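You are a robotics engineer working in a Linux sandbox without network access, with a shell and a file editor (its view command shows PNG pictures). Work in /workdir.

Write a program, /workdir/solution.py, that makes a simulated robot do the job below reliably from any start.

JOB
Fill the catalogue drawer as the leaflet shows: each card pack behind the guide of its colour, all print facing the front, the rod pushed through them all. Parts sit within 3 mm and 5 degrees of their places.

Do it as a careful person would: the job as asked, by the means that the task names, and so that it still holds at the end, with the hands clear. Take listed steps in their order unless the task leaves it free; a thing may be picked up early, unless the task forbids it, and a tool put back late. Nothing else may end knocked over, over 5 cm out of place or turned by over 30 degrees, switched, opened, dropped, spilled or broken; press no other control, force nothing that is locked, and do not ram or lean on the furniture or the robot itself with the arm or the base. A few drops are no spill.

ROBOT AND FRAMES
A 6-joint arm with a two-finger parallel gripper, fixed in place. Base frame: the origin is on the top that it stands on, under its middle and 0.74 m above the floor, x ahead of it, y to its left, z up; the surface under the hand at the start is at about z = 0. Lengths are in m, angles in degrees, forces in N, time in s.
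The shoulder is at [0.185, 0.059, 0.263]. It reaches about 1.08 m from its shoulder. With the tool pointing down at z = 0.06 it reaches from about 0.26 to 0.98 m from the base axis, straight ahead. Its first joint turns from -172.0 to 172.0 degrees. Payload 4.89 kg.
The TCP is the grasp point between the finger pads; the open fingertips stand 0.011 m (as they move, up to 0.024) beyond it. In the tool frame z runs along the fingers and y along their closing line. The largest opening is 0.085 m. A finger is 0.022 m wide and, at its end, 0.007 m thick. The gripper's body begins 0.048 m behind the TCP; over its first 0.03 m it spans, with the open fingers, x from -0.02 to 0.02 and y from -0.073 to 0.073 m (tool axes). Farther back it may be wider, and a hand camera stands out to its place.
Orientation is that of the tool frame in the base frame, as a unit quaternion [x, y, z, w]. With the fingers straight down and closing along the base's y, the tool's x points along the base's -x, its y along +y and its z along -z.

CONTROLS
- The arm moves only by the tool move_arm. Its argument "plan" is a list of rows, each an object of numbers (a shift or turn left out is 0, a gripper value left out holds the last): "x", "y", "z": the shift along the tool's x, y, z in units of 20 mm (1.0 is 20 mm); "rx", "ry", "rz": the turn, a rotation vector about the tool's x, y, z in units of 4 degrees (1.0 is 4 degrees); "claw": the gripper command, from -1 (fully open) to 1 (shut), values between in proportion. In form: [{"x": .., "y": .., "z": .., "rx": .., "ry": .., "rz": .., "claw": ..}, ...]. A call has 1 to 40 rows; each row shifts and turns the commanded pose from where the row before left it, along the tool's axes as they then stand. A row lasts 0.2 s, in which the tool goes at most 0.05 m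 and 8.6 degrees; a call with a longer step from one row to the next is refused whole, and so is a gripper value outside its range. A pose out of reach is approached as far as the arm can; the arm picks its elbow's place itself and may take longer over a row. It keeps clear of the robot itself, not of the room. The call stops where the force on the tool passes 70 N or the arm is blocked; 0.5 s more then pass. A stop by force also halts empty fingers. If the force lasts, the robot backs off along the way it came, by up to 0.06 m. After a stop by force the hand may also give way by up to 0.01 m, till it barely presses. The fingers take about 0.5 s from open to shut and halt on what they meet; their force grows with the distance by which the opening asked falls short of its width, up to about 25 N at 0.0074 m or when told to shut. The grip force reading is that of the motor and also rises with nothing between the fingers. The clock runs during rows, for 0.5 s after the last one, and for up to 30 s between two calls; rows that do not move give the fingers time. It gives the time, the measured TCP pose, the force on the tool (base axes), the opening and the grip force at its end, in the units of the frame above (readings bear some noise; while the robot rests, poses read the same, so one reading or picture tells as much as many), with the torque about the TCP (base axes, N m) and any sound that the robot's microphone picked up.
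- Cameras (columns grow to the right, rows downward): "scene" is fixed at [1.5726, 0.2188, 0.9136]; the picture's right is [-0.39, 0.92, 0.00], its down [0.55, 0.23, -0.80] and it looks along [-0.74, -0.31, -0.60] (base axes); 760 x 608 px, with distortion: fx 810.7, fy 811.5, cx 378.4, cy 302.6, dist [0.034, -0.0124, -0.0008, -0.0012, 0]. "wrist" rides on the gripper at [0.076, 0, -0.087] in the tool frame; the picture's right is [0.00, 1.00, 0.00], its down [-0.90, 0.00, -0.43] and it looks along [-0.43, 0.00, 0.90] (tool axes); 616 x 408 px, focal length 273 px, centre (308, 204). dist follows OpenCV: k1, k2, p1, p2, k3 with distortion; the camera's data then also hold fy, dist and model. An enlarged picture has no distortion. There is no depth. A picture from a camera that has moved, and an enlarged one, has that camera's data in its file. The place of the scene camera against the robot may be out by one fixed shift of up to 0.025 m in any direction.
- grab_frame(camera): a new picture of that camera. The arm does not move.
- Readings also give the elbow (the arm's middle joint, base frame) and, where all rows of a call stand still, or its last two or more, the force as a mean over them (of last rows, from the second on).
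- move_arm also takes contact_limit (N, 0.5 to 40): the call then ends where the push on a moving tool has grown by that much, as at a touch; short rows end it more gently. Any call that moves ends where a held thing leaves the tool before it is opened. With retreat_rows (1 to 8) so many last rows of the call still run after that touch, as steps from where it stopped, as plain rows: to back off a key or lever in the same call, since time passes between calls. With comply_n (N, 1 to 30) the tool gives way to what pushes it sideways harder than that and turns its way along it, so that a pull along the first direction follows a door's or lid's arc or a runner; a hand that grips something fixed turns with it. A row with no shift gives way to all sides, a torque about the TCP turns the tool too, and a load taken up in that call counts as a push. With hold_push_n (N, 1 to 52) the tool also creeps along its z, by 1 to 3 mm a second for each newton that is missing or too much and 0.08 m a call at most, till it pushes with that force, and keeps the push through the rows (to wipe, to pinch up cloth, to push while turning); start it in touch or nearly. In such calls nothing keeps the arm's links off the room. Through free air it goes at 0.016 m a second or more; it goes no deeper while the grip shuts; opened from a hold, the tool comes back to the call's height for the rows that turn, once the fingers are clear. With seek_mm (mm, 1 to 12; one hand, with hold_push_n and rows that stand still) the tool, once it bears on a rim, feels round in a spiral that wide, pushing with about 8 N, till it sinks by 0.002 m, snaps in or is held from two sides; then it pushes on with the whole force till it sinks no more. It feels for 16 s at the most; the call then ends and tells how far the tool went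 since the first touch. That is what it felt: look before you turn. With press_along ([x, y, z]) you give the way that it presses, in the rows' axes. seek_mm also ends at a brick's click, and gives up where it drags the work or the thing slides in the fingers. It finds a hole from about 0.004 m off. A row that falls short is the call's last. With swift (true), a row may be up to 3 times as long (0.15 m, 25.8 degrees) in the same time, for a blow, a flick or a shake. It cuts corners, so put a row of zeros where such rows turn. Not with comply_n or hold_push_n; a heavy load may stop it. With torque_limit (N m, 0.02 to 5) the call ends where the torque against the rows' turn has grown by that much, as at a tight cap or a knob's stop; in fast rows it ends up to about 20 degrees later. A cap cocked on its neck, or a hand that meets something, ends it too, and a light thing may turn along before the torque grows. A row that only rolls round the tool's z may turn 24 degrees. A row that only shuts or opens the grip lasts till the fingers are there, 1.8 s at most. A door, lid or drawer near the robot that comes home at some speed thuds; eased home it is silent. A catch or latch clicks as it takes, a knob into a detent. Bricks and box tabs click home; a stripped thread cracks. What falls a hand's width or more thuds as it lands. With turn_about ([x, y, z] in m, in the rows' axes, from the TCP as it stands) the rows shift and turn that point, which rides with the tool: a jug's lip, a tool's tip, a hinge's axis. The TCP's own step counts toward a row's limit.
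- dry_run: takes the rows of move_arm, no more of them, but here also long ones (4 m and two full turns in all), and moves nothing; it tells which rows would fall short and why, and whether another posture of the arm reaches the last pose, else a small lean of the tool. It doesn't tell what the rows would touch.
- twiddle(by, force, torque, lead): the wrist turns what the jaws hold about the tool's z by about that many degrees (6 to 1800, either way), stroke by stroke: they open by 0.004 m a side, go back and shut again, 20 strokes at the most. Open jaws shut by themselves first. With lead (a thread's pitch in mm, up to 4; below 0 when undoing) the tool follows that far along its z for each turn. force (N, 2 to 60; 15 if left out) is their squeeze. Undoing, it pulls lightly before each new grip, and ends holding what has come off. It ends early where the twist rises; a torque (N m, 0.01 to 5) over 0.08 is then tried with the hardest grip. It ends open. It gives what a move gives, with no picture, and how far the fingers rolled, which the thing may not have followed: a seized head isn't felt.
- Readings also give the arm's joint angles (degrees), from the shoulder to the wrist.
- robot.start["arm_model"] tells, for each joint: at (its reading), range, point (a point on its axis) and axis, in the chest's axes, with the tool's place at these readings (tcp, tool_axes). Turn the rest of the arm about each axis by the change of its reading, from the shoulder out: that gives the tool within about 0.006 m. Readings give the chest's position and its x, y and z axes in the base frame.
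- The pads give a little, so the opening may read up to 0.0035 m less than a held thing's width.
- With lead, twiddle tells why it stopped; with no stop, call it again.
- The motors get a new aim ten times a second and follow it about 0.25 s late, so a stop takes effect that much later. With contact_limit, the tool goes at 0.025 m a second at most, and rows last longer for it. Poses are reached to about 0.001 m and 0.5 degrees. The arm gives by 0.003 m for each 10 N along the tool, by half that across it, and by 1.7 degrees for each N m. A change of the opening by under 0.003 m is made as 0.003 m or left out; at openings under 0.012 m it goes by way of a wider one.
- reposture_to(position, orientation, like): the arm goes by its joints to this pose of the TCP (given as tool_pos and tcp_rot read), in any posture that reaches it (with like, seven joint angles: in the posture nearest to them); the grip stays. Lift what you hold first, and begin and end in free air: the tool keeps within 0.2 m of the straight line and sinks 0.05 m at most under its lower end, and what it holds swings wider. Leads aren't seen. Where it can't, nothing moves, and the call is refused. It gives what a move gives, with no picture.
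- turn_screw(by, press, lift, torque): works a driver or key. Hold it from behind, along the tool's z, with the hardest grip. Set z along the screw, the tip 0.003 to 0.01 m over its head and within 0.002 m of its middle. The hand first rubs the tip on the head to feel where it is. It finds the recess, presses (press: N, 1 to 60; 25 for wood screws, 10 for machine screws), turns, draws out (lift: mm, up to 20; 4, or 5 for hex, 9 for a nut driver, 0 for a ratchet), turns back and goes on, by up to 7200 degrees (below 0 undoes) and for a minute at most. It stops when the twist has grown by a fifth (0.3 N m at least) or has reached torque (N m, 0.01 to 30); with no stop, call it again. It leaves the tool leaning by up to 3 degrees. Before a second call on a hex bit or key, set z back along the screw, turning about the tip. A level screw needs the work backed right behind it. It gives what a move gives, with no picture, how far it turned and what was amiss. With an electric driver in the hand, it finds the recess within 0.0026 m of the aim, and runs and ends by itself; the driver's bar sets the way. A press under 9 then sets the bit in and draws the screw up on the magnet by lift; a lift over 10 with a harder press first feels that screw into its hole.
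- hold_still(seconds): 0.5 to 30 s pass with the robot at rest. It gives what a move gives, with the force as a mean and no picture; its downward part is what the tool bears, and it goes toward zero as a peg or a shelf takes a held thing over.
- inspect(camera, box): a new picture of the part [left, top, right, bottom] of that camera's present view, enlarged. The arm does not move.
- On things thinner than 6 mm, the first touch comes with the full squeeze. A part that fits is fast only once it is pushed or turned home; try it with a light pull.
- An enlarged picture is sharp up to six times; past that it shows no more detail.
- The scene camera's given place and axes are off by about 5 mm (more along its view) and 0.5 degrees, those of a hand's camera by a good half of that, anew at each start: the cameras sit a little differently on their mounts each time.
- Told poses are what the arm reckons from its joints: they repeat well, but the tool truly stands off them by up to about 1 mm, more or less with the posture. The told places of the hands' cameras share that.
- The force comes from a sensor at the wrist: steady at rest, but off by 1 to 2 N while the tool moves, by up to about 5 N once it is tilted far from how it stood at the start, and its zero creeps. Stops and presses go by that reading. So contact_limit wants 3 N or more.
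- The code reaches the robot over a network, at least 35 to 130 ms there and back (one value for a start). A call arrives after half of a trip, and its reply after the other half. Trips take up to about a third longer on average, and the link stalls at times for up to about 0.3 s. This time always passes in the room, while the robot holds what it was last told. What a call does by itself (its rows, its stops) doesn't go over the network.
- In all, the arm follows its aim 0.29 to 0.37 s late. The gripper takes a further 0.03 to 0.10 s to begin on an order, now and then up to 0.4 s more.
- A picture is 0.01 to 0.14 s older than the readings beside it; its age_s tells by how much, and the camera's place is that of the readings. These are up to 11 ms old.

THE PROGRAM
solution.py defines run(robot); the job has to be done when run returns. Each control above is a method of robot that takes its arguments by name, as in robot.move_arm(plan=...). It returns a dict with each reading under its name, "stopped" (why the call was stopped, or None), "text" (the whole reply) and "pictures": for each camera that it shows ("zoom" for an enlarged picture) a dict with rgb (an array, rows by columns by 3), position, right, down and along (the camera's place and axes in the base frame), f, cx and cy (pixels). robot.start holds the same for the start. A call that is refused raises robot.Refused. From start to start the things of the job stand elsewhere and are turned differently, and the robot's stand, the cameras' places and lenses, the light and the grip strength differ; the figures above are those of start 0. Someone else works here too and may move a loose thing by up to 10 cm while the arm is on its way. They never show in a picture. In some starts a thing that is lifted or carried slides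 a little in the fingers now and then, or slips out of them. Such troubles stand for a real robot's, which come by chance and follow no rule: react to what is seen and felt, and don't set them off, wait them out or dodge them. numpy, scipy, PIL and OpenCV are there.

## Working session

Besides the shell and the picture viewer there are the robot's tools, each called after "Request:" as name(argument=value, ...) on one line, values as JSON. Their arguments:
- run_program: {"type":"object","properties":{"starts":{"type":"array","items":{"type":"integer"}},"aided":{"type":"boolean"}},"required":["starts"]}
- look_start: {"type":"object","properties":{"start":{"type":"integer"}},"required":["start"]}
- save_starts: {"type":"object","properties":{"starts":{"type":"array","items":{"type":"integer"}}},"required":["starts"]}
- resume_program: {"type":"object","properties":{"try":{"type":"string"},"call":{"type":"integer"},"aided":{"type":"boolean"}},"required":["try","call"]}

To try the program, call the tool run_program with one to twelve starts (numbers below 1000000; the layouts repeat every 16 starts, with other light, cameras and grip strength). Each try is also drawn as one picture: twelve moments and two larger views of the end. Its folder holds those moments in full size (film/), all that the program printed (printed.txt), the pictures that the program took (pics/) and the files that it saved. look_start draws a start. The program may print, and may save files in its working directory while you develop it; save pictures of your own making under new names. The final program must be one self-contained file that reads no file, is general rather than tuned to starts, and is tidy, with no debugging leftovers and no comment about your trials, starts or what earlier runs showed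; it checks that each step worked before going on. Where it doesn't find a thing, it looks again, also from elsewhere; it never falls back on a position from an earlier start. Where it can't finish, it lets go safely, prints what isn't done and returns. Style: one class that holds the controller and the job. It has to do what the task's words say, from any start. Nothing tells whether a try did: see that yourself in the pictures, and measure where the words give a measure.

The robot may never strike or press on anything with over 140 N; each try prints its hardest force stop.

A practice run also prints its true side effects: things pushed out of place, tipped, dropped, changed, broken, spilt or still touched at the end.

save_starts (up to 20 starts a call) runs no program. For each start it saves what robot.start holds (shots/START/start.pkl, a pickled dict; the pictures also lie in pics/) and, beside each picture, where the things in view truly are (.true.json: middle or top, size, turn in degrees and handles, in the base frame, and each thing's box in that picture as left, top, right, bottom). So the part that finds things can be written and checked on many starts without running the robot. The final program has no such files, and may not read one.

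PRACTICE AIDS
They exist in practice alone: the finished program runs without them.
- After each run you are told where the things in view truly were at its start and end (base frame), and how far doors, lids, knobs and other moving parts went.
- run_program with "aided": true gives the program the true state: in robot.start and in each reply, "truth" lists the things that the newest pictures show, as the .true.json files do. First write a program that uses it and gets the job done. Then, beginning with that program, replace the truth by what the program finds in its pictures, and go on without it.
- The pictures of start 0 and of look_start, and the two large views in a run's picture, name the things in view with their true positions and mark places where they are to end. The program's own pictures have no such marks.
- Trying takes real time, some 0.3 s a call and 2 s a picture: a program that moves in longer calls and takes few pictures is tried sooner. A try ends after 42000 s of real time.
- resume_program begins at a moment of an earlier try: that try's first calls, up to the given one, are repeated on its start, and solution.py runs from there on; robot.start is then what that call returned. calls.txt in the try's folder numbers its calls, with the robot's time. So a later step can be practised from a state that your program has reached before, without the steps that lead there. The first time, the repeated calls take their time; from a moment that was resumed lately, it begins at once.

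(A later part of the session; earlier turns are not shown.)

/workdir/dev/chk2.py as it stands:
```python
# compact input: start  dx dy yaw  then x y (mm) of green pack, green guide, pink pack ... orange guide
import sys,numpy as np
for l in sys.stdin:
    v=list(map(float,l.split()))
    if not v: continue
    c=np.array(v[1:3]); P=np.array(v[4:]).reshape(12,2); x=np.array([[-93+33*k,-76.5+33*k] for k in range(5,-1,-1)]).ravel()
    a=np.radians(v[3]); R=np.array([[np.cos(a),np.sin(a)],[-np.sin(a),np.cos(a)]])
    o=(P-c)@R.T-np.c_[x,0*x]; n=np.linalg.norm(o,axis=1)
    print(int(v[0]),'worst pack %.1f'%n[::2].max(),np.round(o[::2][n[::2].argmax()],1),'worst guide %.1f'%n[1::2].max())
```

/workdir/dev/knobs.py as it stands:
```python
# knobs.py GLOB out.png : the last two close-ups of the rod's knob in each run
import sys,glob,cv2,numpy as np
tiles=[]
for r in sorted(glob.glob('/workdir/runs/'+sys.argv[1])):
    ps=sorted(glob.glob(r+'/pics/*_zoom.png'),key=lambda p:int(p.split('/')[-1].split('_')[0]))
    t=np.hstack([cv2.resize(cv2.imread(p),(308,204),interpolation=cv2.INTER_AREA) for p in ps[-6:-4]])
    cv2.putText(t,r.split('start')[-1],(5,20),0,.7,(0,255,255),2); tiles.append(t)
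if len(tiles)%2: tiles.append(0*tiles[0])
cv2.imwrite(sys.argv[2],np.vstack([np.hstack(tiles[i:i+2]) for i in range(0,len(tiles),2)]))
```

View /workdir/runs/091_start322/film.png

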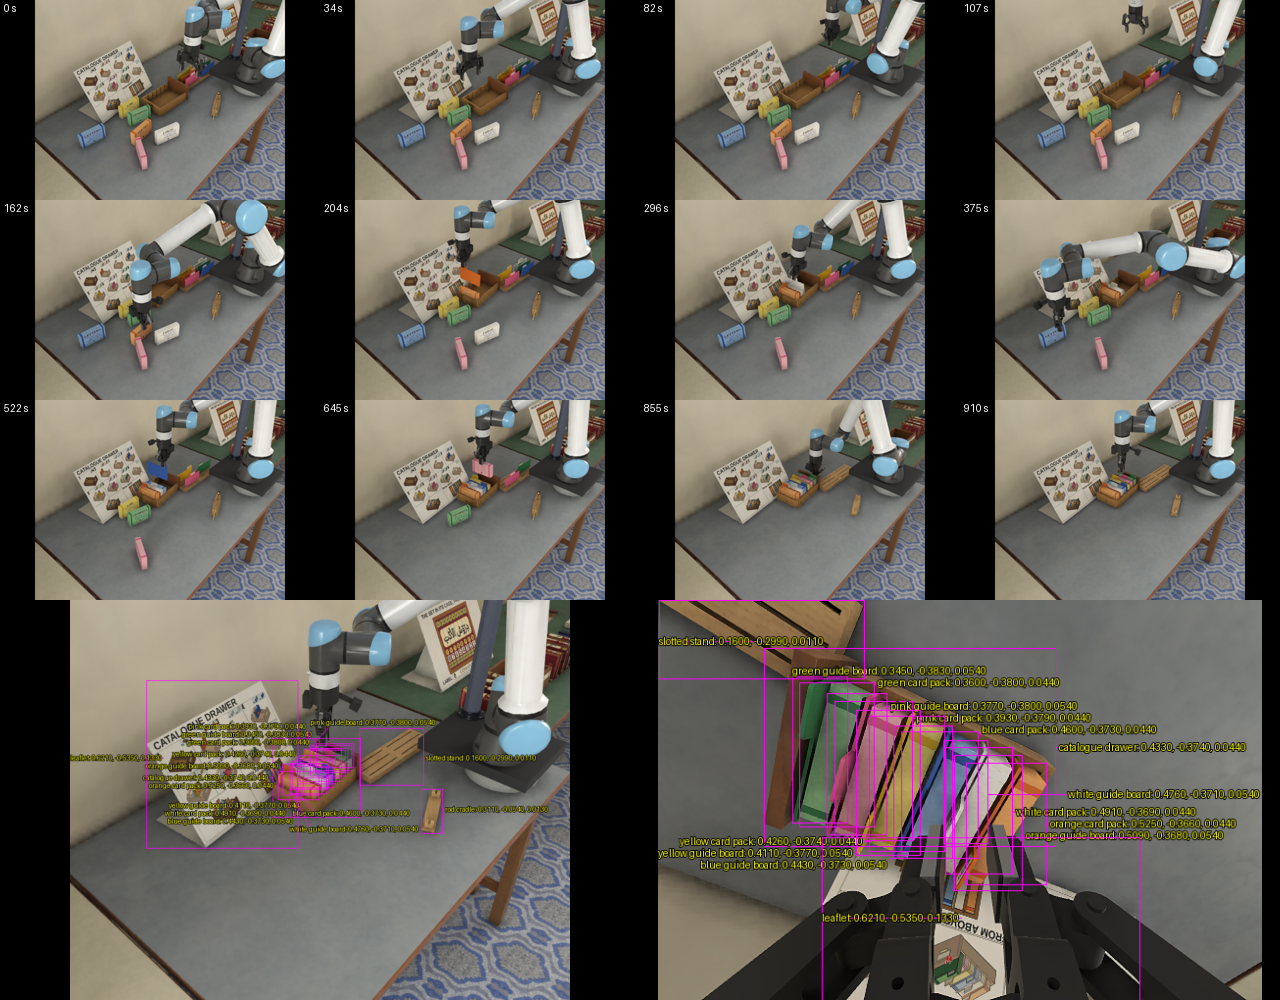

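```bash
cd /workdir; python3 dev/knobs.py '091_start*' /tmp/k.png; grep -n "" runs/091_start322/calls.txt | sed -n 1,5p | cut -c1-300
```

```text
1:1 1.3 s move_arm
2:2 2.1 s move_arm
3:3 4.5 s move_arm
4:4 4.6 s grab_frame
5:5 7.8 s move_arm
```

View /tmp/k.png

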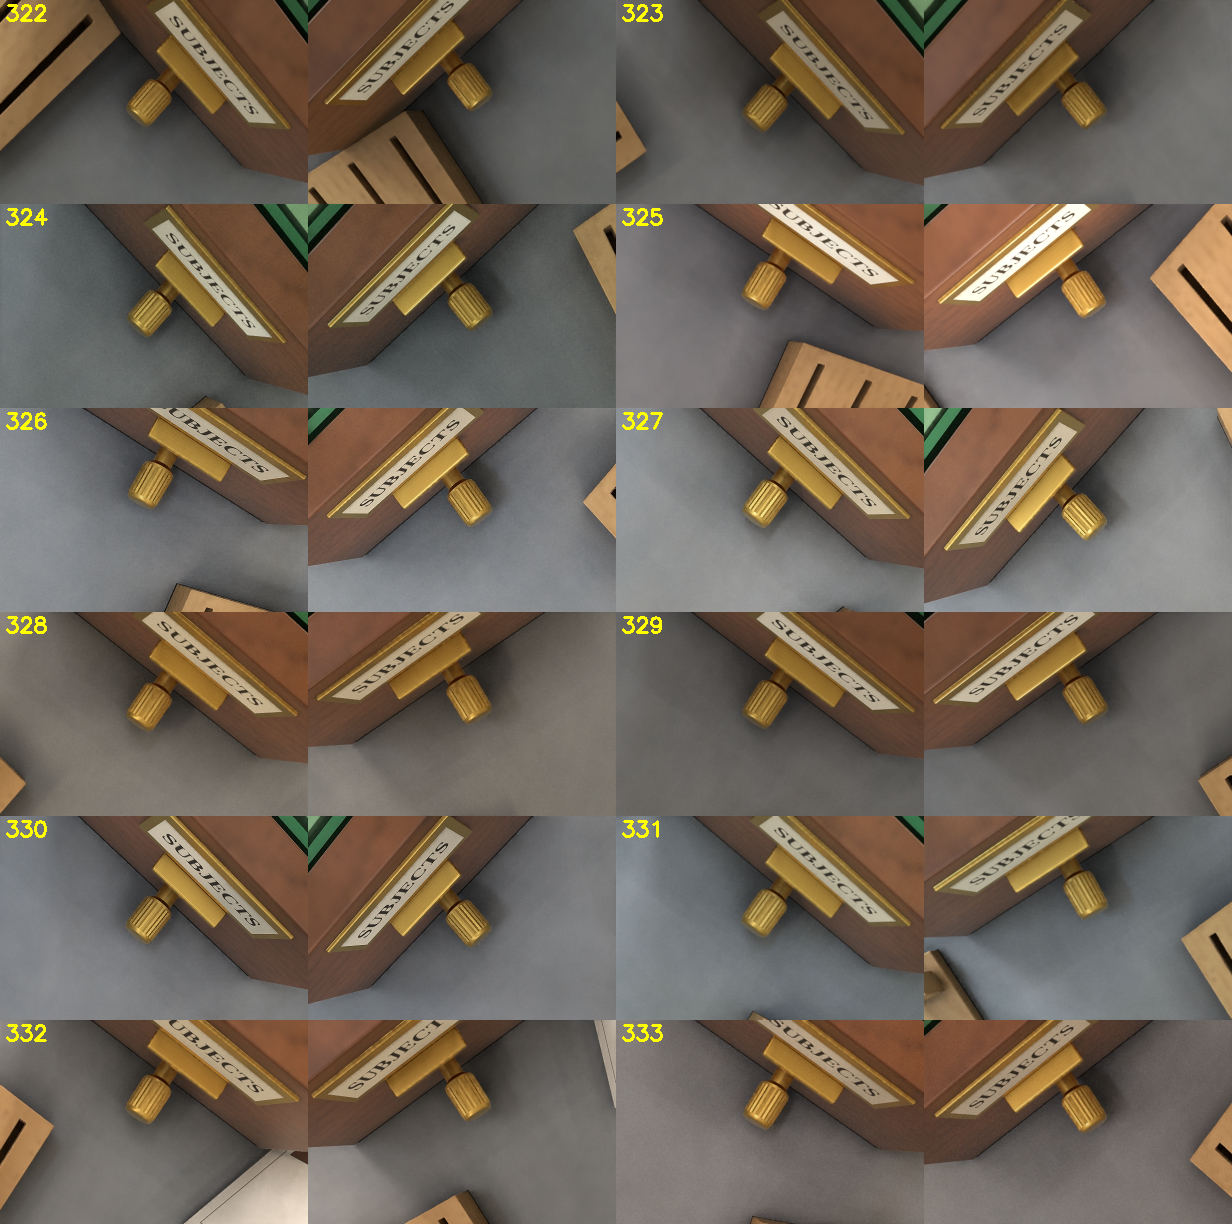

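Request:
run_program(starts=[334,335,336,337,338,339,340,341,342,343,344,345])

```text
start 334: the program ran to its end; ended at 818 s after 444 calls; force stops 0; side effects: none; picture: runs/092_start334/film.png
truly, at the start (base frame, m): catalogue drawer middle [0.426, -0.344, 0.044], turned 172.0 degrees; green card pack middle [0.676, -0.341, 0.038], turned 175.0 degrees; green guide board middle [0.032, -0.348, 0.053], turned 171.0 degrees; pink card pack middle [0.849, -0.2, 0.038], turned 146.0 degrees; pink guide board middle [0.194, -0.343, 0.053], turned 171.0 degrees; yellow card pack middle [0.691, -0.44, 0.038], turned -176.0 degrees; yellow guide board middle [0.185, -0.403, 0.053], turned 171.0 degrees; blue card pack middle [0.877, -0.459, 0.038], turned -150.0 degrees; blue guide board middle [0.036, -0.318, 0.053], turned 171.0 degrees; white card pack middle [0.693, -0.22, 0.038], turned -173.0 degrees; white guide board middle [0.027, -0.377, 0.053], turned 171.0 degrees; orange card pack middle [0.822, -0.357, 0.038], turned -163.0 degrees; orange guide board middle [0.19, -0.373, 0.053], turned 171.0 degrees; brass drawer rod middle [0.325, -0.155, 0.022], turned -163.0 degrees; slotted stand middle [0.111, -0.36, 0.011], turned 171.0 degrees; rod cradle middle [0.305, -0.161, 0.013], turned -163.0 degrees
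truly, at the end (base frame, m): catalogue drawer middle [0.419, -0.443, 0.044], turned -174.0 degrees; green card pack middle [0.347, -0.451, 0.044], turned -84.0 degrees; green guide board middle [0.331, -0.453, 0.054], turned -84.0 degrees; pink card pack middle [0.38, -0.448, 0.044], turned -84.0 degrees; pink guide board middle [0.364, -0.451, 0.054], turned -84.0 degrees; yellow card pack middle [0.414, -0.444, 0.044], turned -84.0 degrees; yellow guide board middle [0.397, -0.447, 0.054], turned -84.0 degrees; blue card pack middle [0.447, -0.441, 0.044], turned -83.0 degrees; blue guide board middle [0.43, -0.443, 0.054], turned -84.0 degrees; white card pack middle [0.479, -0.437, 0.044], turned -84.0 degrees; white guide board middle [0.463, -0.439, 0.054], turned -84.0 degrees; orange card pack middle [0.513, -0.433, 0.044], turned -84.0 degrees; orange guide board middle [0.495, -0.436, 0.054], turned -84.0 degrees; rod cradle middle [0.305, -0.161, 0.013], turned -163.0 degrees; slotted stand middle [0.111, -0.36, 0.011], turned 171.0 degrees; leaflet middle [0.58, -0.62, 0.133], turned -179.0 degrees
While making room for the rod: the drawer isn't where it was.
The drawer is filled.

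start 335: the program ran to its end; ended at 818 s after 446 calls; force stops 0; side effects: none; picture: runs/092_start335/film.png
truly, at the start (base frame, m): catalogue drawer middle [0.511, -0.285, 0.044], turned -180.0 degrees; green card pack middle [0.72, -0.295, 0.038], turned -178.0 degrees; green guide board middle [0.121, -0.311, 0.053], turned -175.0 degrees; pink card pack middle [0.898, -0.218, 0.038], turned 170.0 degrees; pink guide board middle [0.278, -0.269, 0.053], turned -175.0 degrees; yellow card pack middle [0.797, -0.376, 0.038], turned -33.0 degrees; yellow guide board middle [0.283, -0.328, 0.053], turned -175.0 degrees; blue card pack middle [0.842, -0.508, 0.038], turned -50.0 degrees; blue guide board middle [0.119, -0.281, 0.053], turned -175.0 degrees; white card pack middle [0.742, -0.113, 0.038], turned 142.0 degrees; white guide board middle [0.124, -0.341, 0.053], turned -175.0 degrees; orange card pack middle [0.882, -0.293, 0.038], turned 174.0 degrees; orange guide board middle [0.281, -0.298, 0.053], turned -175.0 degrees; brass drawer rod middle [0.314, -0.083, 0.022], turned -176.0 degrees; leaflet middle [0.422, -0.568, 0.133], turned 180.0 degrees
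truly, at the end (base frame, m): catalogue drawer middle [0.525, -0.211, 0.044], turned 177.0 degrees; green card pack middle [0.454, -0.207, 0.044], turned -93.0 degrees; green guide board middle [0.438, -0.206, 0.054], turned -93.0 degrees; pink card pack middle [0.486, -0.209, 0.044], turned -93.0 degrees; pink guide board middle [0.47, -0.209, 0.054], turned -93.0 degrees; yellow card pack middle [0.52, -0.21, 0.044], turned -93.0 degrees; yellow guide board middle [0.504, -0.21, 0.054], turned -93.0 degrees; blue card pack middle [0.553, -0.212, 0.044], turned -93.0 degrees; blue guide board middle [0.536, -0.212, 0.054], turned -93.0 degrees; white card pack middle [0.586, -0.215, 0.044], turned -93.0 degrees; white guide board middle [0.569, -0.214, 0.054], turned -93.0 degrees; orange card pack middle [0.619, -0.215, 0.044], turned -93.0 degrees; orange guide board middle [0.603, -0.216, 0.054], turned -93.0 degrees; brass drawer rod middle [0.515, -0.211, 0.017], turned 178.0 degrees; rod cradle middle [0.294, -0.085, 0.013], turned -176.0 degrees; slotted stand middle [0.201, -0.305, 0.011], turned -175.0 degrees
While making room for the rod: the drawer isn't where it was.
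The drawer is filled.

start 336: the program ran to its end; ended at 771 s after 422 calls; force stops 0; side effects: none; picture: runs/092_start336/film.png
truly, at the start (base frame, m): catalogue drawer middle [0.495, -0.215, 0.044], turned 180.0 degrees; green card pack middle [0.719, -0.214, 0.038], turned -180.0 degrees; green guide board middle [0.118, -0.299, 0.053], turned -178.0 degrees; pink card pack middle [0.86, -0.043, 0.038], turned 143.0 degrees; pink guide board middle [0.277, -0.263, 0.053], turned -178.0 degrees; yellow card pack middle [0.746, -0.355, 0.038], turned 166.0 degrees; yellow guide board middle [0.279, -0.323, 0.053], turned -178.0 degrees; blue card pack middle [0.921, -0.413, 0.038], turned 158.0 degrees; blue guide board middle [0.117, -0.269, 0.053], turned -178.0 degrees; white card pack middle [0.573, -0.096, 0.038], turned -11.0 degrees; white guide board middle [0.119, -0.329, 0.053], turned -178.0 degrees; orange card pack middle [0.922, -0.194, 0.038], turned 146.0 degrees; orange guide board middle [0.278, -0.293, 0.053], turned -178.0 degrees; brass drawer rod middle [0.352, -0.052, 0.022], turned 167.0 degrees; leaflet middle [0.546, -0.515, 0.133], turned -178.0 degrees; rod cradle middle [0.332, -0.047, 0.013], turned 167.0 degrees
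truly, at the end (base frame, m): catalogue drawer middle [0.495, -0.214, 0.044], turned 180.0 degrees; green card pack middle [0.423, -0.213, 0.044], turned -91.0 degrees; green guide board middle [0.407, -0.215, 0.054], turned -90.0 degrees; pink card pack middle [0.456, -0.213, 0.044], turned -90.0 degrees; pink guide board middle [0.439, -0.214, 0.054], turned -90.0 degrees; yellow card pack middle [0.488, -0.214, 0.044], turned -90.0 degrees; yellow guide board middle [0.472, -0.214, 0.054], turned -90.0 degrees; blue card pack middle [0.521, -0.215, 0.044], turned -90.0 degrees; blue guide board middle [0.505, -0.214, 0.054], turned -90.0 degrees; white card pack middle [0.556, -0.215, 0.044], turned -91.0 degrees; white guide board middle [0.538, -0.214, 0.054], turned -90.0 degrees; orange card pack middle [0.588, -0.215, 0.044], turned -90.0 degrees; orange guide board middle [0.571, -0.215, 0.054], turned -90.0 degrees; rod cradle middle [0.332, -0.048, 0.013], turned 167.0 degrees; leaflet middle [0.546, -0.515, 0.133], turned -178.0 degrees; slotted stand middle [0.198, -0.296, 0.011], turned -178.0 degrees
The drawer is filled.

start 337: the program ran to its end; ended at 841 s after 474 calls; force stops 0; side effects: none; picture: runs/092_start337/film.png
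truly, at the start (base frame, m): catalogue drawer middle [0.492, -0.298, 0.044], turned 177.0 degrees; green card pack middle [0.694, -0.292, 0.038], turned 177.0 degrees; green guide board middle [0.116, -0.338, 0.053], turned 178.0 degrees; pink card pack middle [0.916, -0.124, 0.038], turned -147.0 degrees; pink guide board middle [0.277, -0.314, 0.053], turned 178.0 degrees; yellow card pack middle [0.722, -0.377, 0.038], turned 152.0 degrees; yellow guide board middle [0.274, -0.374, 0.053], turned 178.0 degrees; blue card pack middle [0.863, -0.368, 0.038], turned -27.0 degrees; blue guide board middle [0.117, -0.308, 0.053], turned 178.0 degrees; white card pack middle [0.73, -0.165, 0.038], turned -179.0 degrees; white guide board middle [0.114, -0.368, 0.053], turned 178.0 degrees; orange card pack middle [0.857, -0.264, 0.038], turned -160.0 degrees; orange guide board middle [0.275, -0.344, 0.053], turned 178.0 degrees; brass drawer rod middle [0.335, -0.072, 0.022], turned -151.0 degrees; leaflet middle [0.567, -0.56, 0.133], turned -177.0 degrees; slotted stand middle [0.196, -0.341, 0.011], turned 178.0 degrees
truly, at the end (base frame, m): catalogue drawer middle [0.475, -0.305, 0.044], turned 166.0 degrees; green card pack middle [0.406, -0.286, 0.044], turned -104.0 degrees; green guide board middle [0.39, -0.283, 0.054], turned -104.0 degrees; pink card pack middle [0.437, -0.296, 0.044], turned -104.0 degrees; pink guide board middle [0.421, -0.292, 0.054], turned -104.0 degrees; yellow card pack middle [0.469, -0.304, 0.044], turned -104.0 degrees; yellow guide board middle [0.453, -0.3, 0.054], turned -104.0 degrees; blue card pack middle [0.502, -0.31, 0.044], turned -104.0 degrees; blue guide board middle [0.486, -0.308, 0.054], turned -104.0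 degrees; white card pack middle [0.533, -0.32, 0.044], turned -104.0 degrees; white guide board middle [0.517, -0.316, 0.054], turned -104.0 degrees; orange card pack middle [0.565, -0.327, 0.044], turned -104.0 degrees; orange guide board middle [0.549, -0.324, 0.054], turned -104.0 degrees; leaflet middle [0.567, -0.56, 0.133], turned -177.0 degrees; rod cradle middle [0.317, -0.082, 0.013], turned -151.0 degrees; slotted stand middle [0.194, -0.338, 0.011], turned 179.0 degrees
While making room for the rod: the drawer isn't where it was.
Trying again: the orange guide slipped out of the fingers.
The drawer is filled.

start 338: the program ran to its end; ended at 835 s after 458 calls; force stops 0; side effects: none; picture: runs/092_start338/film.png
truly, at the start (base frame, m): catalogue drawer middle [0.462, -0.297, 0.044], turned 176.0 degrees; green card pack middle [0.677, -0.296, 0.038], turned 165.0 degrees; green guide board middle [0.081, -0.295, 0.053], turned 178.0 degrees; pink card pack middle [0.85, -0.113, 0.038], turned 58.0 degrees; pink guide board middle [0.242, -0.272, 0.053], turned 178.0 degrees; yellow card pack middle [0.667, -0.383, 0.038], turned 178.0 degrees; yellow guide board middle [0.239, -0.332, 0.053], turned 178.0 degrees; blue card pack middle [0.927, -0.363, 0.038], turned 170.0 degrees; blue guide board middle [0.082, -0.265, 0.053], turned 178.0 degrees; white card pack middle [0.681, -0.103, 0.038], turned 162.0 degrees; white guide board middle [0.079, -0.325, 0.053], turned 178.0 degrees; orange card pack middle [0.755, -0.204, 0.038], turned -176.0 degrees; orange guide board middle [0.24, -0.302, 0.053], turned 178.0 degrees; brass drawer rod middle [0.329, -0.045, 0.022], turned -156.0 degrees; leaflet middle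 [0.621, -0.535, 0.133], turned -175.0 degrees; rod cradle middle [0.31, -0.053, 0.013], turned -156.0 degrees
truly, at the end (base frame, m): catalogue drawer middle [0.457, -0.264, 0.044], turned 163.0 degrees; green card pack middle [0.388, -0.243, 0.044], turned -107.0 degrees; green guide board middle [0.372, -0.237, 0.054], turned -108.0 degrees; pink card pack middle [0.42, -0.252, 0.044], turned -107.0 degrees; pink guide board middle [0.404, -0.248, 0.054], turned -107.0 degrees; yellow card pack middle [0.451, -0.262, 0.044], turned -107.0 degrees; yellow guide board middle [0.435, -0.258, 0.054], turned -107.0 degrees; blue card pack middle [0.483, -0.273, 0.044], turned -107.0 degrees; blue guide board middle [0.467, -0.268, 0.054], turned -107.0 degrees; white card pack middle [0.514, -0.282, 0.044], turned -107.0 degrees; white guide board middle [0.499, -0.277, 0.054], turned -107.0 degrees; orange card pack middle [0.547, -0.291, 0.044], turned -107.0 degrees; orange guide board middle [0.531, -0.287, 0.054], turned -107.0 degrees; rod cradle middle [0.311, -0.054, 0.013], turned -156.0 degrees; slotted stand middle [0.16, -0.299, 0.011], turned 178.0 degrees; leaflet middle [0.621, -0.535, 0.133], turned -175.0 degrees
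The drawer is filled.

start 339: the program ran to its end; ended at 802 s after 427 calls; force stops 0; side effects: none; picture: runs/092_start339/film.png
truly, at the start (base frame, m): catalogue drawer middle [0.436, -0.288, 0.044], turned -171.0 degrees; green card pack middle [0.669, -0.295, 0.038], turned -179.0 degrees; green guide board middle [0.018, -0.324, 0.053], turned -176.0 degrees; pink card pack middle [0.787, -0.119, 0.038], turned 147.0 degrees; pink guide board middle [0.176, -0.283, 0.053], turned -176.0 degrees; yellow card pack middle [0.636, -0.382, 0.038], turned 125.0 degrees; yellow guide board middle [0.18, -0.343, 0.053], turned -176.0 degrees; blue card pack middle [0.777, -0.443, 0.038], turned 156.0 degrees; blue guide board middle [0.016, -0.294, 0.053], turned -176.0 degrees; white card pack middle [0.51, -0.072, 0.038], turned -144.0 degrees; white guide board middle [0.02, -0.353, 0.053], turned -176.0 degrees; orange card pack middle [0.817, -0.34, 0.038], turned 149.0 degrees; orange guide board middle [0.178, -0.313, 0.053], turned -176.0 degrees; brass drawer rod middle [0.26, -0.132, 0.022], turned -164.0 degrees; leaflet middle [0.461, -0.561, 0.133], turned -178.0 degrees; slotted stand middle [0.098, -0.318, 0.011], turned -176.0 degrees
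truly, at the end (base frame, m): catalogue drawer middle [0.438, -0.319, 0.044], turned -158.0 degrees; green card pack middle [0.371, -0.345, 0.044], turned -68.0 degrees; green guide board middle [0.355, -0.351, 0.054], turned -68.0 degrees; pink card pack middle [0.401, -0.334, 0.044], turned -68.0 degrees; pink guide board middle [0.386, -0.34, 0.054], turned -68.0 degrees; yellow card pack middle [0.432, -0.322, 0.044], turned -68.0 degrees; yellow guide board middle [0.417, -0.329, 0.054], turned -68.0 degrees; blue card pack middle [0.462, -0.309, 0.044], turned -68.0 degrees; blue guide board middle [0.447, -0.315, 0.054], turned -68.0 degrees; white card pack middle [0.493, -0.297, 0.044], turned -69.0 degrees; white guide board middle [0.478, -0.303, 0.054], turned -68.0 degrees; orange card pack middle [0.524, -0.285, 0.044], turned -69.0 degrees; orange guide board middle [0.509, -0.291, 0.054], turned -68.0 degrees; rod cradle middle [0.241, -0.137, 0.013], turned -164.0 degrees; leaflet middle [0.461, -0.561, 0.133], turned -178.0 degrees; slotted stand middle [0.098, -0.318, 0.011], turned -176.0 degrees
Trying again: the blue guide slipped out of the fingers.
The drawer is filled.

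start 340: the program ran to its end; ended at 906 s after 491 calls; force stops 0; side effects: none; picture: runs/092_start340/film.png
truly, at the start (base frame, m): catalogue drawer middle [0.5, -0.284, 0.044], turned 177.0 degrees; green card pack middle [0.731, -0.289, 0.038], turned 176.0 degrees; green guide board middle [0.116, -0.293, 0.053], turned 165.0 degrees; pink card pack middle [0.84, -0.071, 0.038], turned -68.0 degrees; pink guide board middle [0.279, -0.307, 0.053], turned 165.0 degrees; yellow card pack middle [0.7, -0.364, 0.038], turned 179.0 degrees; yellow guide board middle [0.263, -0.365, 0.053], turned 165.0 degrees; blue card pack middle [0.853, -0.461, 0.038], turned 18.0 degrees; blue guide board middle [0.124, -0.264, 0.053], turned 165.0 degrees; white card pack middle [0.713, -0.196, 0.038], turned 176.0 degrees; white guide board middle [0.108, -0.322, 0.053], turned 165.0 degrees; orange card pack middle [0.904, -0.247, 0.038], turned -175.0 degrees; orange guide board middle [0.271, -0.336, 0.053], turned 165.0 degrees; brass drawer rod middle [0.334, -0.037, 0.022], turned 157.0 degrees
truly, at the end (base frame, m): catalogue drawer middle [0.497, -0.27, 0.044], turned 171.0 degrees; green card pack middle [0.427, -0.258, 0.044], turned -99.0 degrees; green guide board middle [0.41, -0.256, 0.054], turned -99.0 degrees; pink card pack middle [0.459, -0.264, 0.044], turned -99.0 degrees; pink guide board middle [0.442, -0.262, 0.054], turned -99.0 degrees; yellow card pack middle [0.491, -0.269, 0.044], turned -99.0 degrees; yellow guide board middle [0.475, -0.267, 0.054], turned -99.0 degrees; blue card pack middle [0.525, -0.273, 0.044], turned -98.0 degrees; blue guide board middle [0.507, -0.272, 0.054], turned -99.0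 degrees; white card pack middle [0.556, -0.28, 0.044], turned -99.0 degrees; white guide board middle [0.54, -0.278, 0.054], turned -99.0 degrees; orange card pack middle [0.589, -0.285, 0.044], turned -99.0 degrees; orange guide board middle [0.573, -0.281, 0.054], turned -99.0 degrees; rod cradle middle [0.316, -0.029, 0.013], turned 157.0 degrees; slotted stand middle [0.194, -0.314, 0.011], turned 165.0 degrees; leaflet middle [0.5, -0.547, 0.133], turned 179.0 degrees
Trying again: the white guide slipped out of the fingers.
Trying again: the green pack met something on its way down.
The drawer is filled.

start 341: the program ran to its end; ended at 887 s after 480 calls; force stops 0; side effects: none; picture: runs/092_start341/film.png
truly, at the start (base frame, m): catalogue drawer middle [0.486, -0.33, 0.044], turned 175.0 degrees; green card pack middle [0.752, -0.359, 0.038], turned -179.0 degrees; green guide board middle [0.102, -0.348, 0.053], turned 178.0 degrees; pink card pack middle [0.828, -0.147, 0.038], turned -17.0 degrees; pink guide board middle [0.263, -0.324, 0.053], turned 178.0 degrees; yellow card pack middle [0.736, -0.412, 0.038], turned 174.0 degrees; yellow guide board middle [0.261, -0.384, 0.053], turned 178.0 degrees; blue card pack middle [0.888, -0.5, 0.038], turned -178.0 degrees; blue guide board middle [0.103, -0.318, 0.053], turned 178.0 degrees; white card pack middle [0.717, -0.241, 0.038], turned 36.0 degrees; white guide board middle [0.101, -0.378, 0.053], turned 178.0 degrees; orange card pack middle [0.897, -0.324, 0.038], turned 13.0 degrees; orange guide board middle [0.262, -0.354, 0.053], turned 178.0 degrees; brass drawer rod middle [0.369, -0.134, 0.022], turned 158.0 degrees; rod cradle middle [0.35,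 -0.126, 0.013], turned 158.0 degrees; leaflet middle [0.483, -0.601, 0.133], turned -179.0 degrees
truly, at the end (base frame, m): catalogue drawer middle [0.483, -0.309, 0.044], turned 167.0 degrees; green card pack middle [0.413, -0.292, 0.044], turned -103.0 degrees; green guide board middle [0.398, -0.289, 0.054], turned -103.0 degrees; pink card pack middle [0.445, -0.3, 0.044], turned -104.0 degrees; pink guide board middle [0.429, -0.297, 0.054], turned -103.0 degrees; yellow card pack middle [0.478, -0.308, 0.044], turned -104.0 degrees; yellow guide board middle [0.461, -0.304, 0.054], turned -103.0 degrees; blue card pack middle [0.51, -0.316, 0.044], turned -104.0 degrees; blue guide board middle [0.493, -0.311, 0.054], turned -103.0 degrees; white card pack middle [0.541, -0.323, 0.044], turned -104.0 degrees; white guide board middle [0.526, -0.319, 0.054], turned -103.0 degrees; orange card pack middle [0.574, -0.33, 0.044], turned -103.0 degrees; orange guide board middle [0.558, -0.328, 0.054], turned -103.0 degrees; rod cradle middle [0.35, -0.127, 0.013], turned 158.0 degrees; leaflet middle [0.483, -0.601, 0.133], turned -179.0 degrees; slotted stand middle [0.182, -0.351, 0.011], turned 178.0 degrees
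Trying again: the blue pack slipped out of the fingers.
Trying again: the green pack slipped out of the fingers.
Trying again: the green guide slipped out of the fingers.
The drawer is filled.

start 342: the program ran to its end; ended at 791 s after 458 calls; force stops 0; side effects: none; picture: runs/092_start342/film.png
truly, at the start (base frame, m): catalogue drawer middle [0.462, -0.324, 0.044], turned 153.0 degrees; green card pack middle [0.733, -0.283, 0.038], turned -178.0 degrees; green guide board middle [0.057, -0.279, 0.053], turned 165.0 degrees; pink card pack middle [0.9, -0.142, 0.038], turned -146.0 degrees; pink guide board middle [0.219, -0.292, 0.053], turned 165.0 degrees; yellow card pack middle [0.724, -0.38, 0.038], turned 17.0 degrees; yellow guide board middle [0.203, -0.35, 0.053], turned 165.0 degrees; blue card pack middle [0.92, -0.353, 0.038], turned 173.0 degrees; blue guide board middle [0.065, -0.25, 0.053], turned 165.0 degrees; white card pack middle [0.642, -0.118, 0.038], turned -178.0 degrees; white guide board middle [0.049, -0.308, 0.053], turned 165.0 degrees; orange card pack middle [0.87, -0.235, 0.038], turned -175.0 degrees; orange guide board middle [0.211, -0.321, 0.053], turned 165.0 degrees; brass drawer rod middle [0.298, -0.065, 0.022], turned 162.0 degrees; rod cradle middle [0.279, -0.058, 0.013], turned 162.0 degrees
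truly, at the end (base frame, m): catalogue drawer middle [0.462, -0.324, 0.044], turned 153.0 degrees; green card pack middle [0.397, -0.292, 0.044], turned -116.0 degrees; green guide board middle [0.382, -0.285, 0.054], turned -117.0 degrees; pink card pack middle [0.427, -0.306, 0.044], turned -117.0 degrees; pink guide board middle [0.413, -0.299, 0.054], turned -117.0 degrees; yellow card pack middle [0.457, -0.321, 0.044], turned -116.0 degrees; yellow guide board middle [0.441, -0.314, 0.054], turned -117.0 degrees; blue card pack middle [0.486, -0.337, 0.044], turned -117.0 degrees; blue guide board middle [0.471, -0.328, 0.054], turned -117.0 degrees; white card pack middle [0.515, -0.35, 0.044], turned -117.0 degrees; white guide board middle [0.5, -0.344, 0.054], turned -116.0 degrees; orange card pack middle [0.544, -0.365, 0.044], turned -117.0 degrees; orange guide board middle [0.529, -0.359, 0.054], turned -117.0 degrees; leaflet middle [0.54, -0.569, 0.133], turned 180.0 degrees; rod cradle middle [0.279, -0.059, 0.013], turned 162.0 degrees; slotted stand middle [0.134, -0.3, 0.011], turned 165.0 degrees
While making room for the rod: the stand isn't where it was.
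While making room for the rod: the stand isn't where it was.
The drawer is filled.

start 343: the program ran to its end; ended at 719 s after 407 calls; force stops 0; side effects: none; picture: runs/092_start343/film.png
truly, at the start (base frame, m): catalogue drawer middle [0.461, -0.358, 0.044], turned 179.0 degrees; green card pack middle [0.704, -0.363, 0.038], turned -164.0 degrees; green guide board middle [0.075, -0.402, 0.053], turned 164.0 degrees; pink card pack middle [0.823, -0.171, 0.038], turned -177.0 degrees; pink guide board middle [0.237, -0.416, 0.053], turned 164.0 degrees; yellow card pack middle [0.676, -0.459, 0.038], turned -172.0 degrees; yellow guide board middle [0.221, -0.474, 0.053], turned 164.0 degrees; blue card pack middle [0.855, -0.474, 0.038], turned 159.0 degrees; blue guide board middle [0.083, -0.373, 0.053], turned 164.0 degrees; white card pack middle [0.631, -0.18, 0.038], turned -156.0 degrees; white guide board middle [0.067, -0.431, 0.053], turned 164.0 degrees; orange card pack middle [0.851, -0.256, 0.038], turned -158.0 degrees; orange guide board middle [0.229, -0.445, 0.053], turned 164.0 degrees; brass drawer rod middle [0.288, -0.117, 0.022], turned -172.0 degrees; leaflet middle [0.555, -0.606, 0.133], turned -178.0 degrees; slotted stand middle [0.152, -0.423, 0.011], turned 164.0 degrees
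truly, at the end (base frame, m): catalogue drawer middle [0.459, -0.35, 0.044], turned 175.0 degrees; green card pack middle [0.388, -0.343, 0.044], turned -95.0 degrees; green guide board middle [0.371, -0.342, 0.054], turned -95.0 degrees; pink card pack middle [0.42, -0.347, 0.044], turned -95.0 degrees; pink guide board middle [0.403, -0.346, 0.054], turned -95.0 degrees; yellow card pack middle [0.453, -0.349, 0.044], turned -95.0 degrees; yellow guide board middle [0.436, -0.348, 0.054], turned -95.0 degrees; blue card pack middle [0.485, -0.353, 0.044], turned -95.0 degrees; blue guide board middle [0.469, -0.35, 0.054], turned -95.0 degrees; white card pack middle [0.519, -0.355, 0.044], turned -95.0 degrees; white guide board middle [0.502, -0.354, 0.054], turned -95.0 degrees; orange card pack middle [0.552, -0.358, 0.044], turned -95.0 degrees; orange guide board middle [0.535, -0.356, 0.054], turned -94.0 degrees; leaflet middle [0.555, -0.606, 0.133], turned -178.0 degrees; rod cradle middle [0.268, -0.12, 0.013], turned -172.0 degrees; slotted stand middle [0.152, -0.423, 0.011], turned 164.0 degrees
The drawer is filled.

start 344: the program ran to its end; ended at 802 s after 441 calls; force stops 0; side effects: none; picture: runs/092_start344/film.png
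truly, at the start (base frame, m): catalogue drawer middle [0.434, -0.346, 0.044], turned -168.0 degrees; green card pack middle [0.65, -0.328, 0.038], turned -177.0 degrees; green guide board middle [0.002, -0.33, 0.053], turned -177.0 degrees; pink card pack middle [0.776, -0.162, 0.038], turned -168.0 degrees; pink guide board middle [0.16, -0.291, 0.053], turned -177.0 degrees; yellow card pack middle [0.712, -0.427, 0.038], turned -81.0 degrees; yellow guide board middle [0.163, -0.351, 0.053], turned -177.0 degrees; blue card pack middle [0.835, -0.456, 0.038], turned 167.0 degrees; blue guide board middle [0.0, -0.3, 0.053], turned -177.0 degrees; white card pack middle [0.574, -0.146, 0.038], turned 146.0 degrees; white guide board middle [0.003, -0.36, 0.053], turned -177.0 degrees; orange card pack middle [0.856, -0.263, 0.038], turned -161.0 degrees; orange guide board middle [0.161, -0.321, 0.053], turned -177.0 degrees; brass drawer rod middle [0.332, -0.07, 0.022], turned 168.0 degrees; rod cradle middle [0.313, -0.065, 0.013], turned 168.0 degrees
truly, at the end (base frame, m): catalogue drawer middle [0.434, -0.35, 0.044], turned -166.0 degrees; green card pack middle [0.364, -0.366, 0.044], turned -76.0 degrees; green guide board middle [0.348, -0.371, 0.054], turned -76.0 degrees; pink card pack middle [0.396, -0.36, 0.044], turned -76.0 degrees; pink guide board middle [0.381, -0.364, 0.054], turned -76.0 degrees; yellow card pack middle [0.428, -0.352, 0.044], turned -77.0 degrees; yellow guide board middle [0.412, -0.356, 0.054], turned -76.0 degrees; blue card pack middle [0.461, -0.345, 0.044], turned -77.0 degrees; blue guide board middle [0.444, -0.347, 0.054], turned -76.0 degrees; white card pack middle [0.492, -0.336, 0.044], turned -77.0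 degrees; white guide board middle [0.477, -0.341, 0.054], turned -76.0 degrees; orange card pack middle [0.524, -0.329, 0.044], turned -77.0 degrees; orange guide board middle [0.509, -0.333, 0.054], turned -77.0 degrees; rod cradle middle [0.312, -0.067, 0.013], turned 168.0 degrees; leaflet middle [0.489, -0.61, 0.133], turned 178.0 degrees; slotted stand middle [0.082, -0.326, 0.011], turned -177.0 degrees
Trying again: the orange pack slipped out of the fingers.
Trying again: the orange pack slipped out of the fingers.
The drawer is filled.

start 345: the program ran to its end; ended at 793 s after 434 calls; force stops 0; side effects: none; picture: runs/092_start345/film.png
truly, at the start (base frame, m): catalogue drawer middle [0.504, -0.377, 0.044], turned -171.0 degrees; green card pack middle [0.721, -0.361, 0.038], turned 172.0 degrees; green guide board middle [0.071, -0.43, 0.053], turned -179.0 degrees; pink card pack middle [0.795, -0.24, 0.038], turned 80.0 degrees; pink guide board middle [0.23, -0.397, 0.053], turned -179.0 degrees; yellow card pack middle [0.736, -0.444, 0.038], turned -176.0 degrees; yellow guide board middle [0.232, -0.457, 0.053], turned -179.0 degrees; blue card pack middle [0.886, -0.491, 0.038], turned -145.0 degrees; blue guide board middle [0.071, -0.4, 0.053], turned -179.0 degrees; white card pack middle [0.656, -0.156, 0.038], turned 66.0 degrees; white guide board middle [0.072, -0.46, 0.053], turned -179.0 degrees; orange card pack middle [0.902, -0.301, 0.038], turned -175.0 degrees; orange guide board middle [0.231, -0.427, 0.053], turned -179.0 degrees; brass drawer rod middle [0.318, -0.146, 0.022], turned -168.0 degrees; leaflet middle [0.55, -0.618, 0.133], turned 179.0 degrees; slotted stand middle [0.151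, -0.428, 0.011], turned -179.0 degrees
truly, at the end (base frame, m): catalogue drawer middle [0.459, -0.302, 0.044], turned 174.0 degrees; green card pack middle [0.389, -0.294, 0.044], turned -96.0 degrees; green guide board middle [0.372, -0.293, 0.054], turned -96.0 degrees; pink card pack middle [0.42, -0.298, 0.044], turned -96.0 degrees; pink guide board middle [0.404, -0.297, 0.054], turned -96.0 degrees; yellow card pack middle [0.454, -0.302, 0.044], turned -96.0 degrees; yellow guide board middle [0.437, -0.301, 0.054], turned -96.0 degrees; blue card pack middle [0.487, -0.306, 0.044], turned -96.0 degrees; blue guide board middle [0.47, -0.303, 0.054], turned -96.0 degrees; white card pack middle [0.519, -0.309, 0.044], turned -96.0 degrees; white guide board middle [0.502, -0.308, 0.054], turned -96.0 degrees; orange card pack middle [0.552, -0.312, 0.044], turned -96.0 degrees; orange guide board middle [0.535, -0.311, 0.054], turned -96.0 degrees; rod cradle middle [0.299, -0.151, 0.013], turned -168.0 degrees; leaflet middle [0.55, -0.618, 0.133], turned 179.0 degrees
While making room for the rod: the drawer isn't where it was.
Trying again: the green pack slipped out of the fingers.
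The drawer is filled.
```

```bash
cd /workdir; python3 dev/chk2.py <<'E'
334 419 -443 -174 347 -451 331 -453 380 -448 364 -451 414 -444 397 -447 447 -441 430 -443 479 -437 463 -439 513 -433 495 -436
335 525 -211 177 454 -207 438 -206 486 -209 470 -209 520 -210 504 -210 553 -212 536 -212 586 -215 569 -214 619 -215 603 -216
336 495 -214 180 423 -213 407 -215 456 -213 439 -214 488 -214 472 -214 521 -215 505 -214 556 -215 538 -214 588 -215 571 -215
337 475 -305 166 406 -286 390 -283 437 -296 421 -292 469 -304 453 -300 502 -310 486 -308 533 -320 517 -316 565 -327 549 -324
338 457 -264 163 388 -243 372 -237 420 -252 404 -248 451 -262 435 -258 483 -273 467 -268 514 -282 499 -277 547 -291 531 -287
339 438 -319 -158 371 -345 355 -351 401 -334 386 -340 432 -322 417 -329 462 -309 447 -315 493 -297 478 -303 524 -285 509 -291
340 497 -270 171 427 -258 410 -256 459 -264 442 -262 491 -269 475 -267 525 -273 507 -272 556 -280 540 -278 589 -285 573 -281
341 483 -309 167 413 -292 398 -289 445 -300 429 -297 478 -308 461 -304 510 -316 493 -311 541 -323 526 -319 574 -330 558 -328
342 462 -324 153 397 -292 382 -285 427 -306 413 -299 457 -321 441 -314 486 -337 471 -328 515 -350 500 -344 544 -365 529 -359
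343 459 -350 175 388 -343 371 -342 420 -347 403 -346 453 -349 436 -348 485 -353 469 -350 519 -355 502 -354 552 -358 535 -356
344 434 -350 -166.3 364 -366 348 -371 396 -360 381 -364 428 -352 412 -356 461 -345 444 -347 492 -336 477 -341 524 -329 509 -333
345 459 -302 174 389 -294 372 -293 420 -298 404 -297 454 -302 437 -301 487 -306 470 -303 519 -309 502 -308 552 -312 535 -311
E
python3 dev/knobs.py '092_start*' /tmp/k.png
cat runs/09[12]_start*/printed.txt | sed -E 's/(orange|white|blue|yellow|pink|green) //' | sort | uniq -c
echo slips in: $(grep -l slipped runs/09[12]_start*/printed.txt | wc -l) touches in: $(grep -l "met something" runs/09[12]_start*/printed.txt | wc -l)
cmp solution.py runs/092_start345/solution.py && cmp solution.py runs/091_start322/solution.py && echo same
grep -n -i "truth\|open(\|imwrite\|pickle\|debug\|start [0-9]" solution.py; awk 'length>100' solution.py | wc -l; python3 -m pyflakes solution.py 2>&1 | head
```

```text
334 worst pack 1.5 [-1.5 -0.1] worst guide 2.2
335 worst pack 1.4 [-1.1 -0.9] worst guide 1.9
336 worst pack 1.4 [1. 1.] worst guide 1.1
337 worst pack 1.8 [-0.5 -1.7] worst guide 1.1
338 worst pack 1.1 [-0.5  1. ] worst guide 1.2
339 worst pack 1.0 [ 1.  -0.3] worst guide 1.6
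340 worst pack 1.8 [-1.1 -1.4] worst guide 1.2
341 worst pack 1.2 [-0.9  0.7] worst guide 1.8
342 worst pack 1.5 [ 1.3 -0.7] worst guide 1.6
343 worst pack 1.1 [0.8 0.7] worst guide 1.1
344 worst pack 1.6 [-0.4  1.5] worst guide 1.5
345 worst pack 1.7 [-1.5 -0.6] worst guide 1.5
     24 The drawer is filled.
      6 Trying again: the guide slipped out of the fingers.
      5 Trying again: the pack met something on its way down.
      7 Trying again: the pack slipped out of the fingers.
      5 While making room for the rod: the drawer isn't where it was.
      2 While making room for the rod: the stand isn't where it was.
slips in: 9 touches in: 3
same
0
python3.13: No module named pyflakes
```

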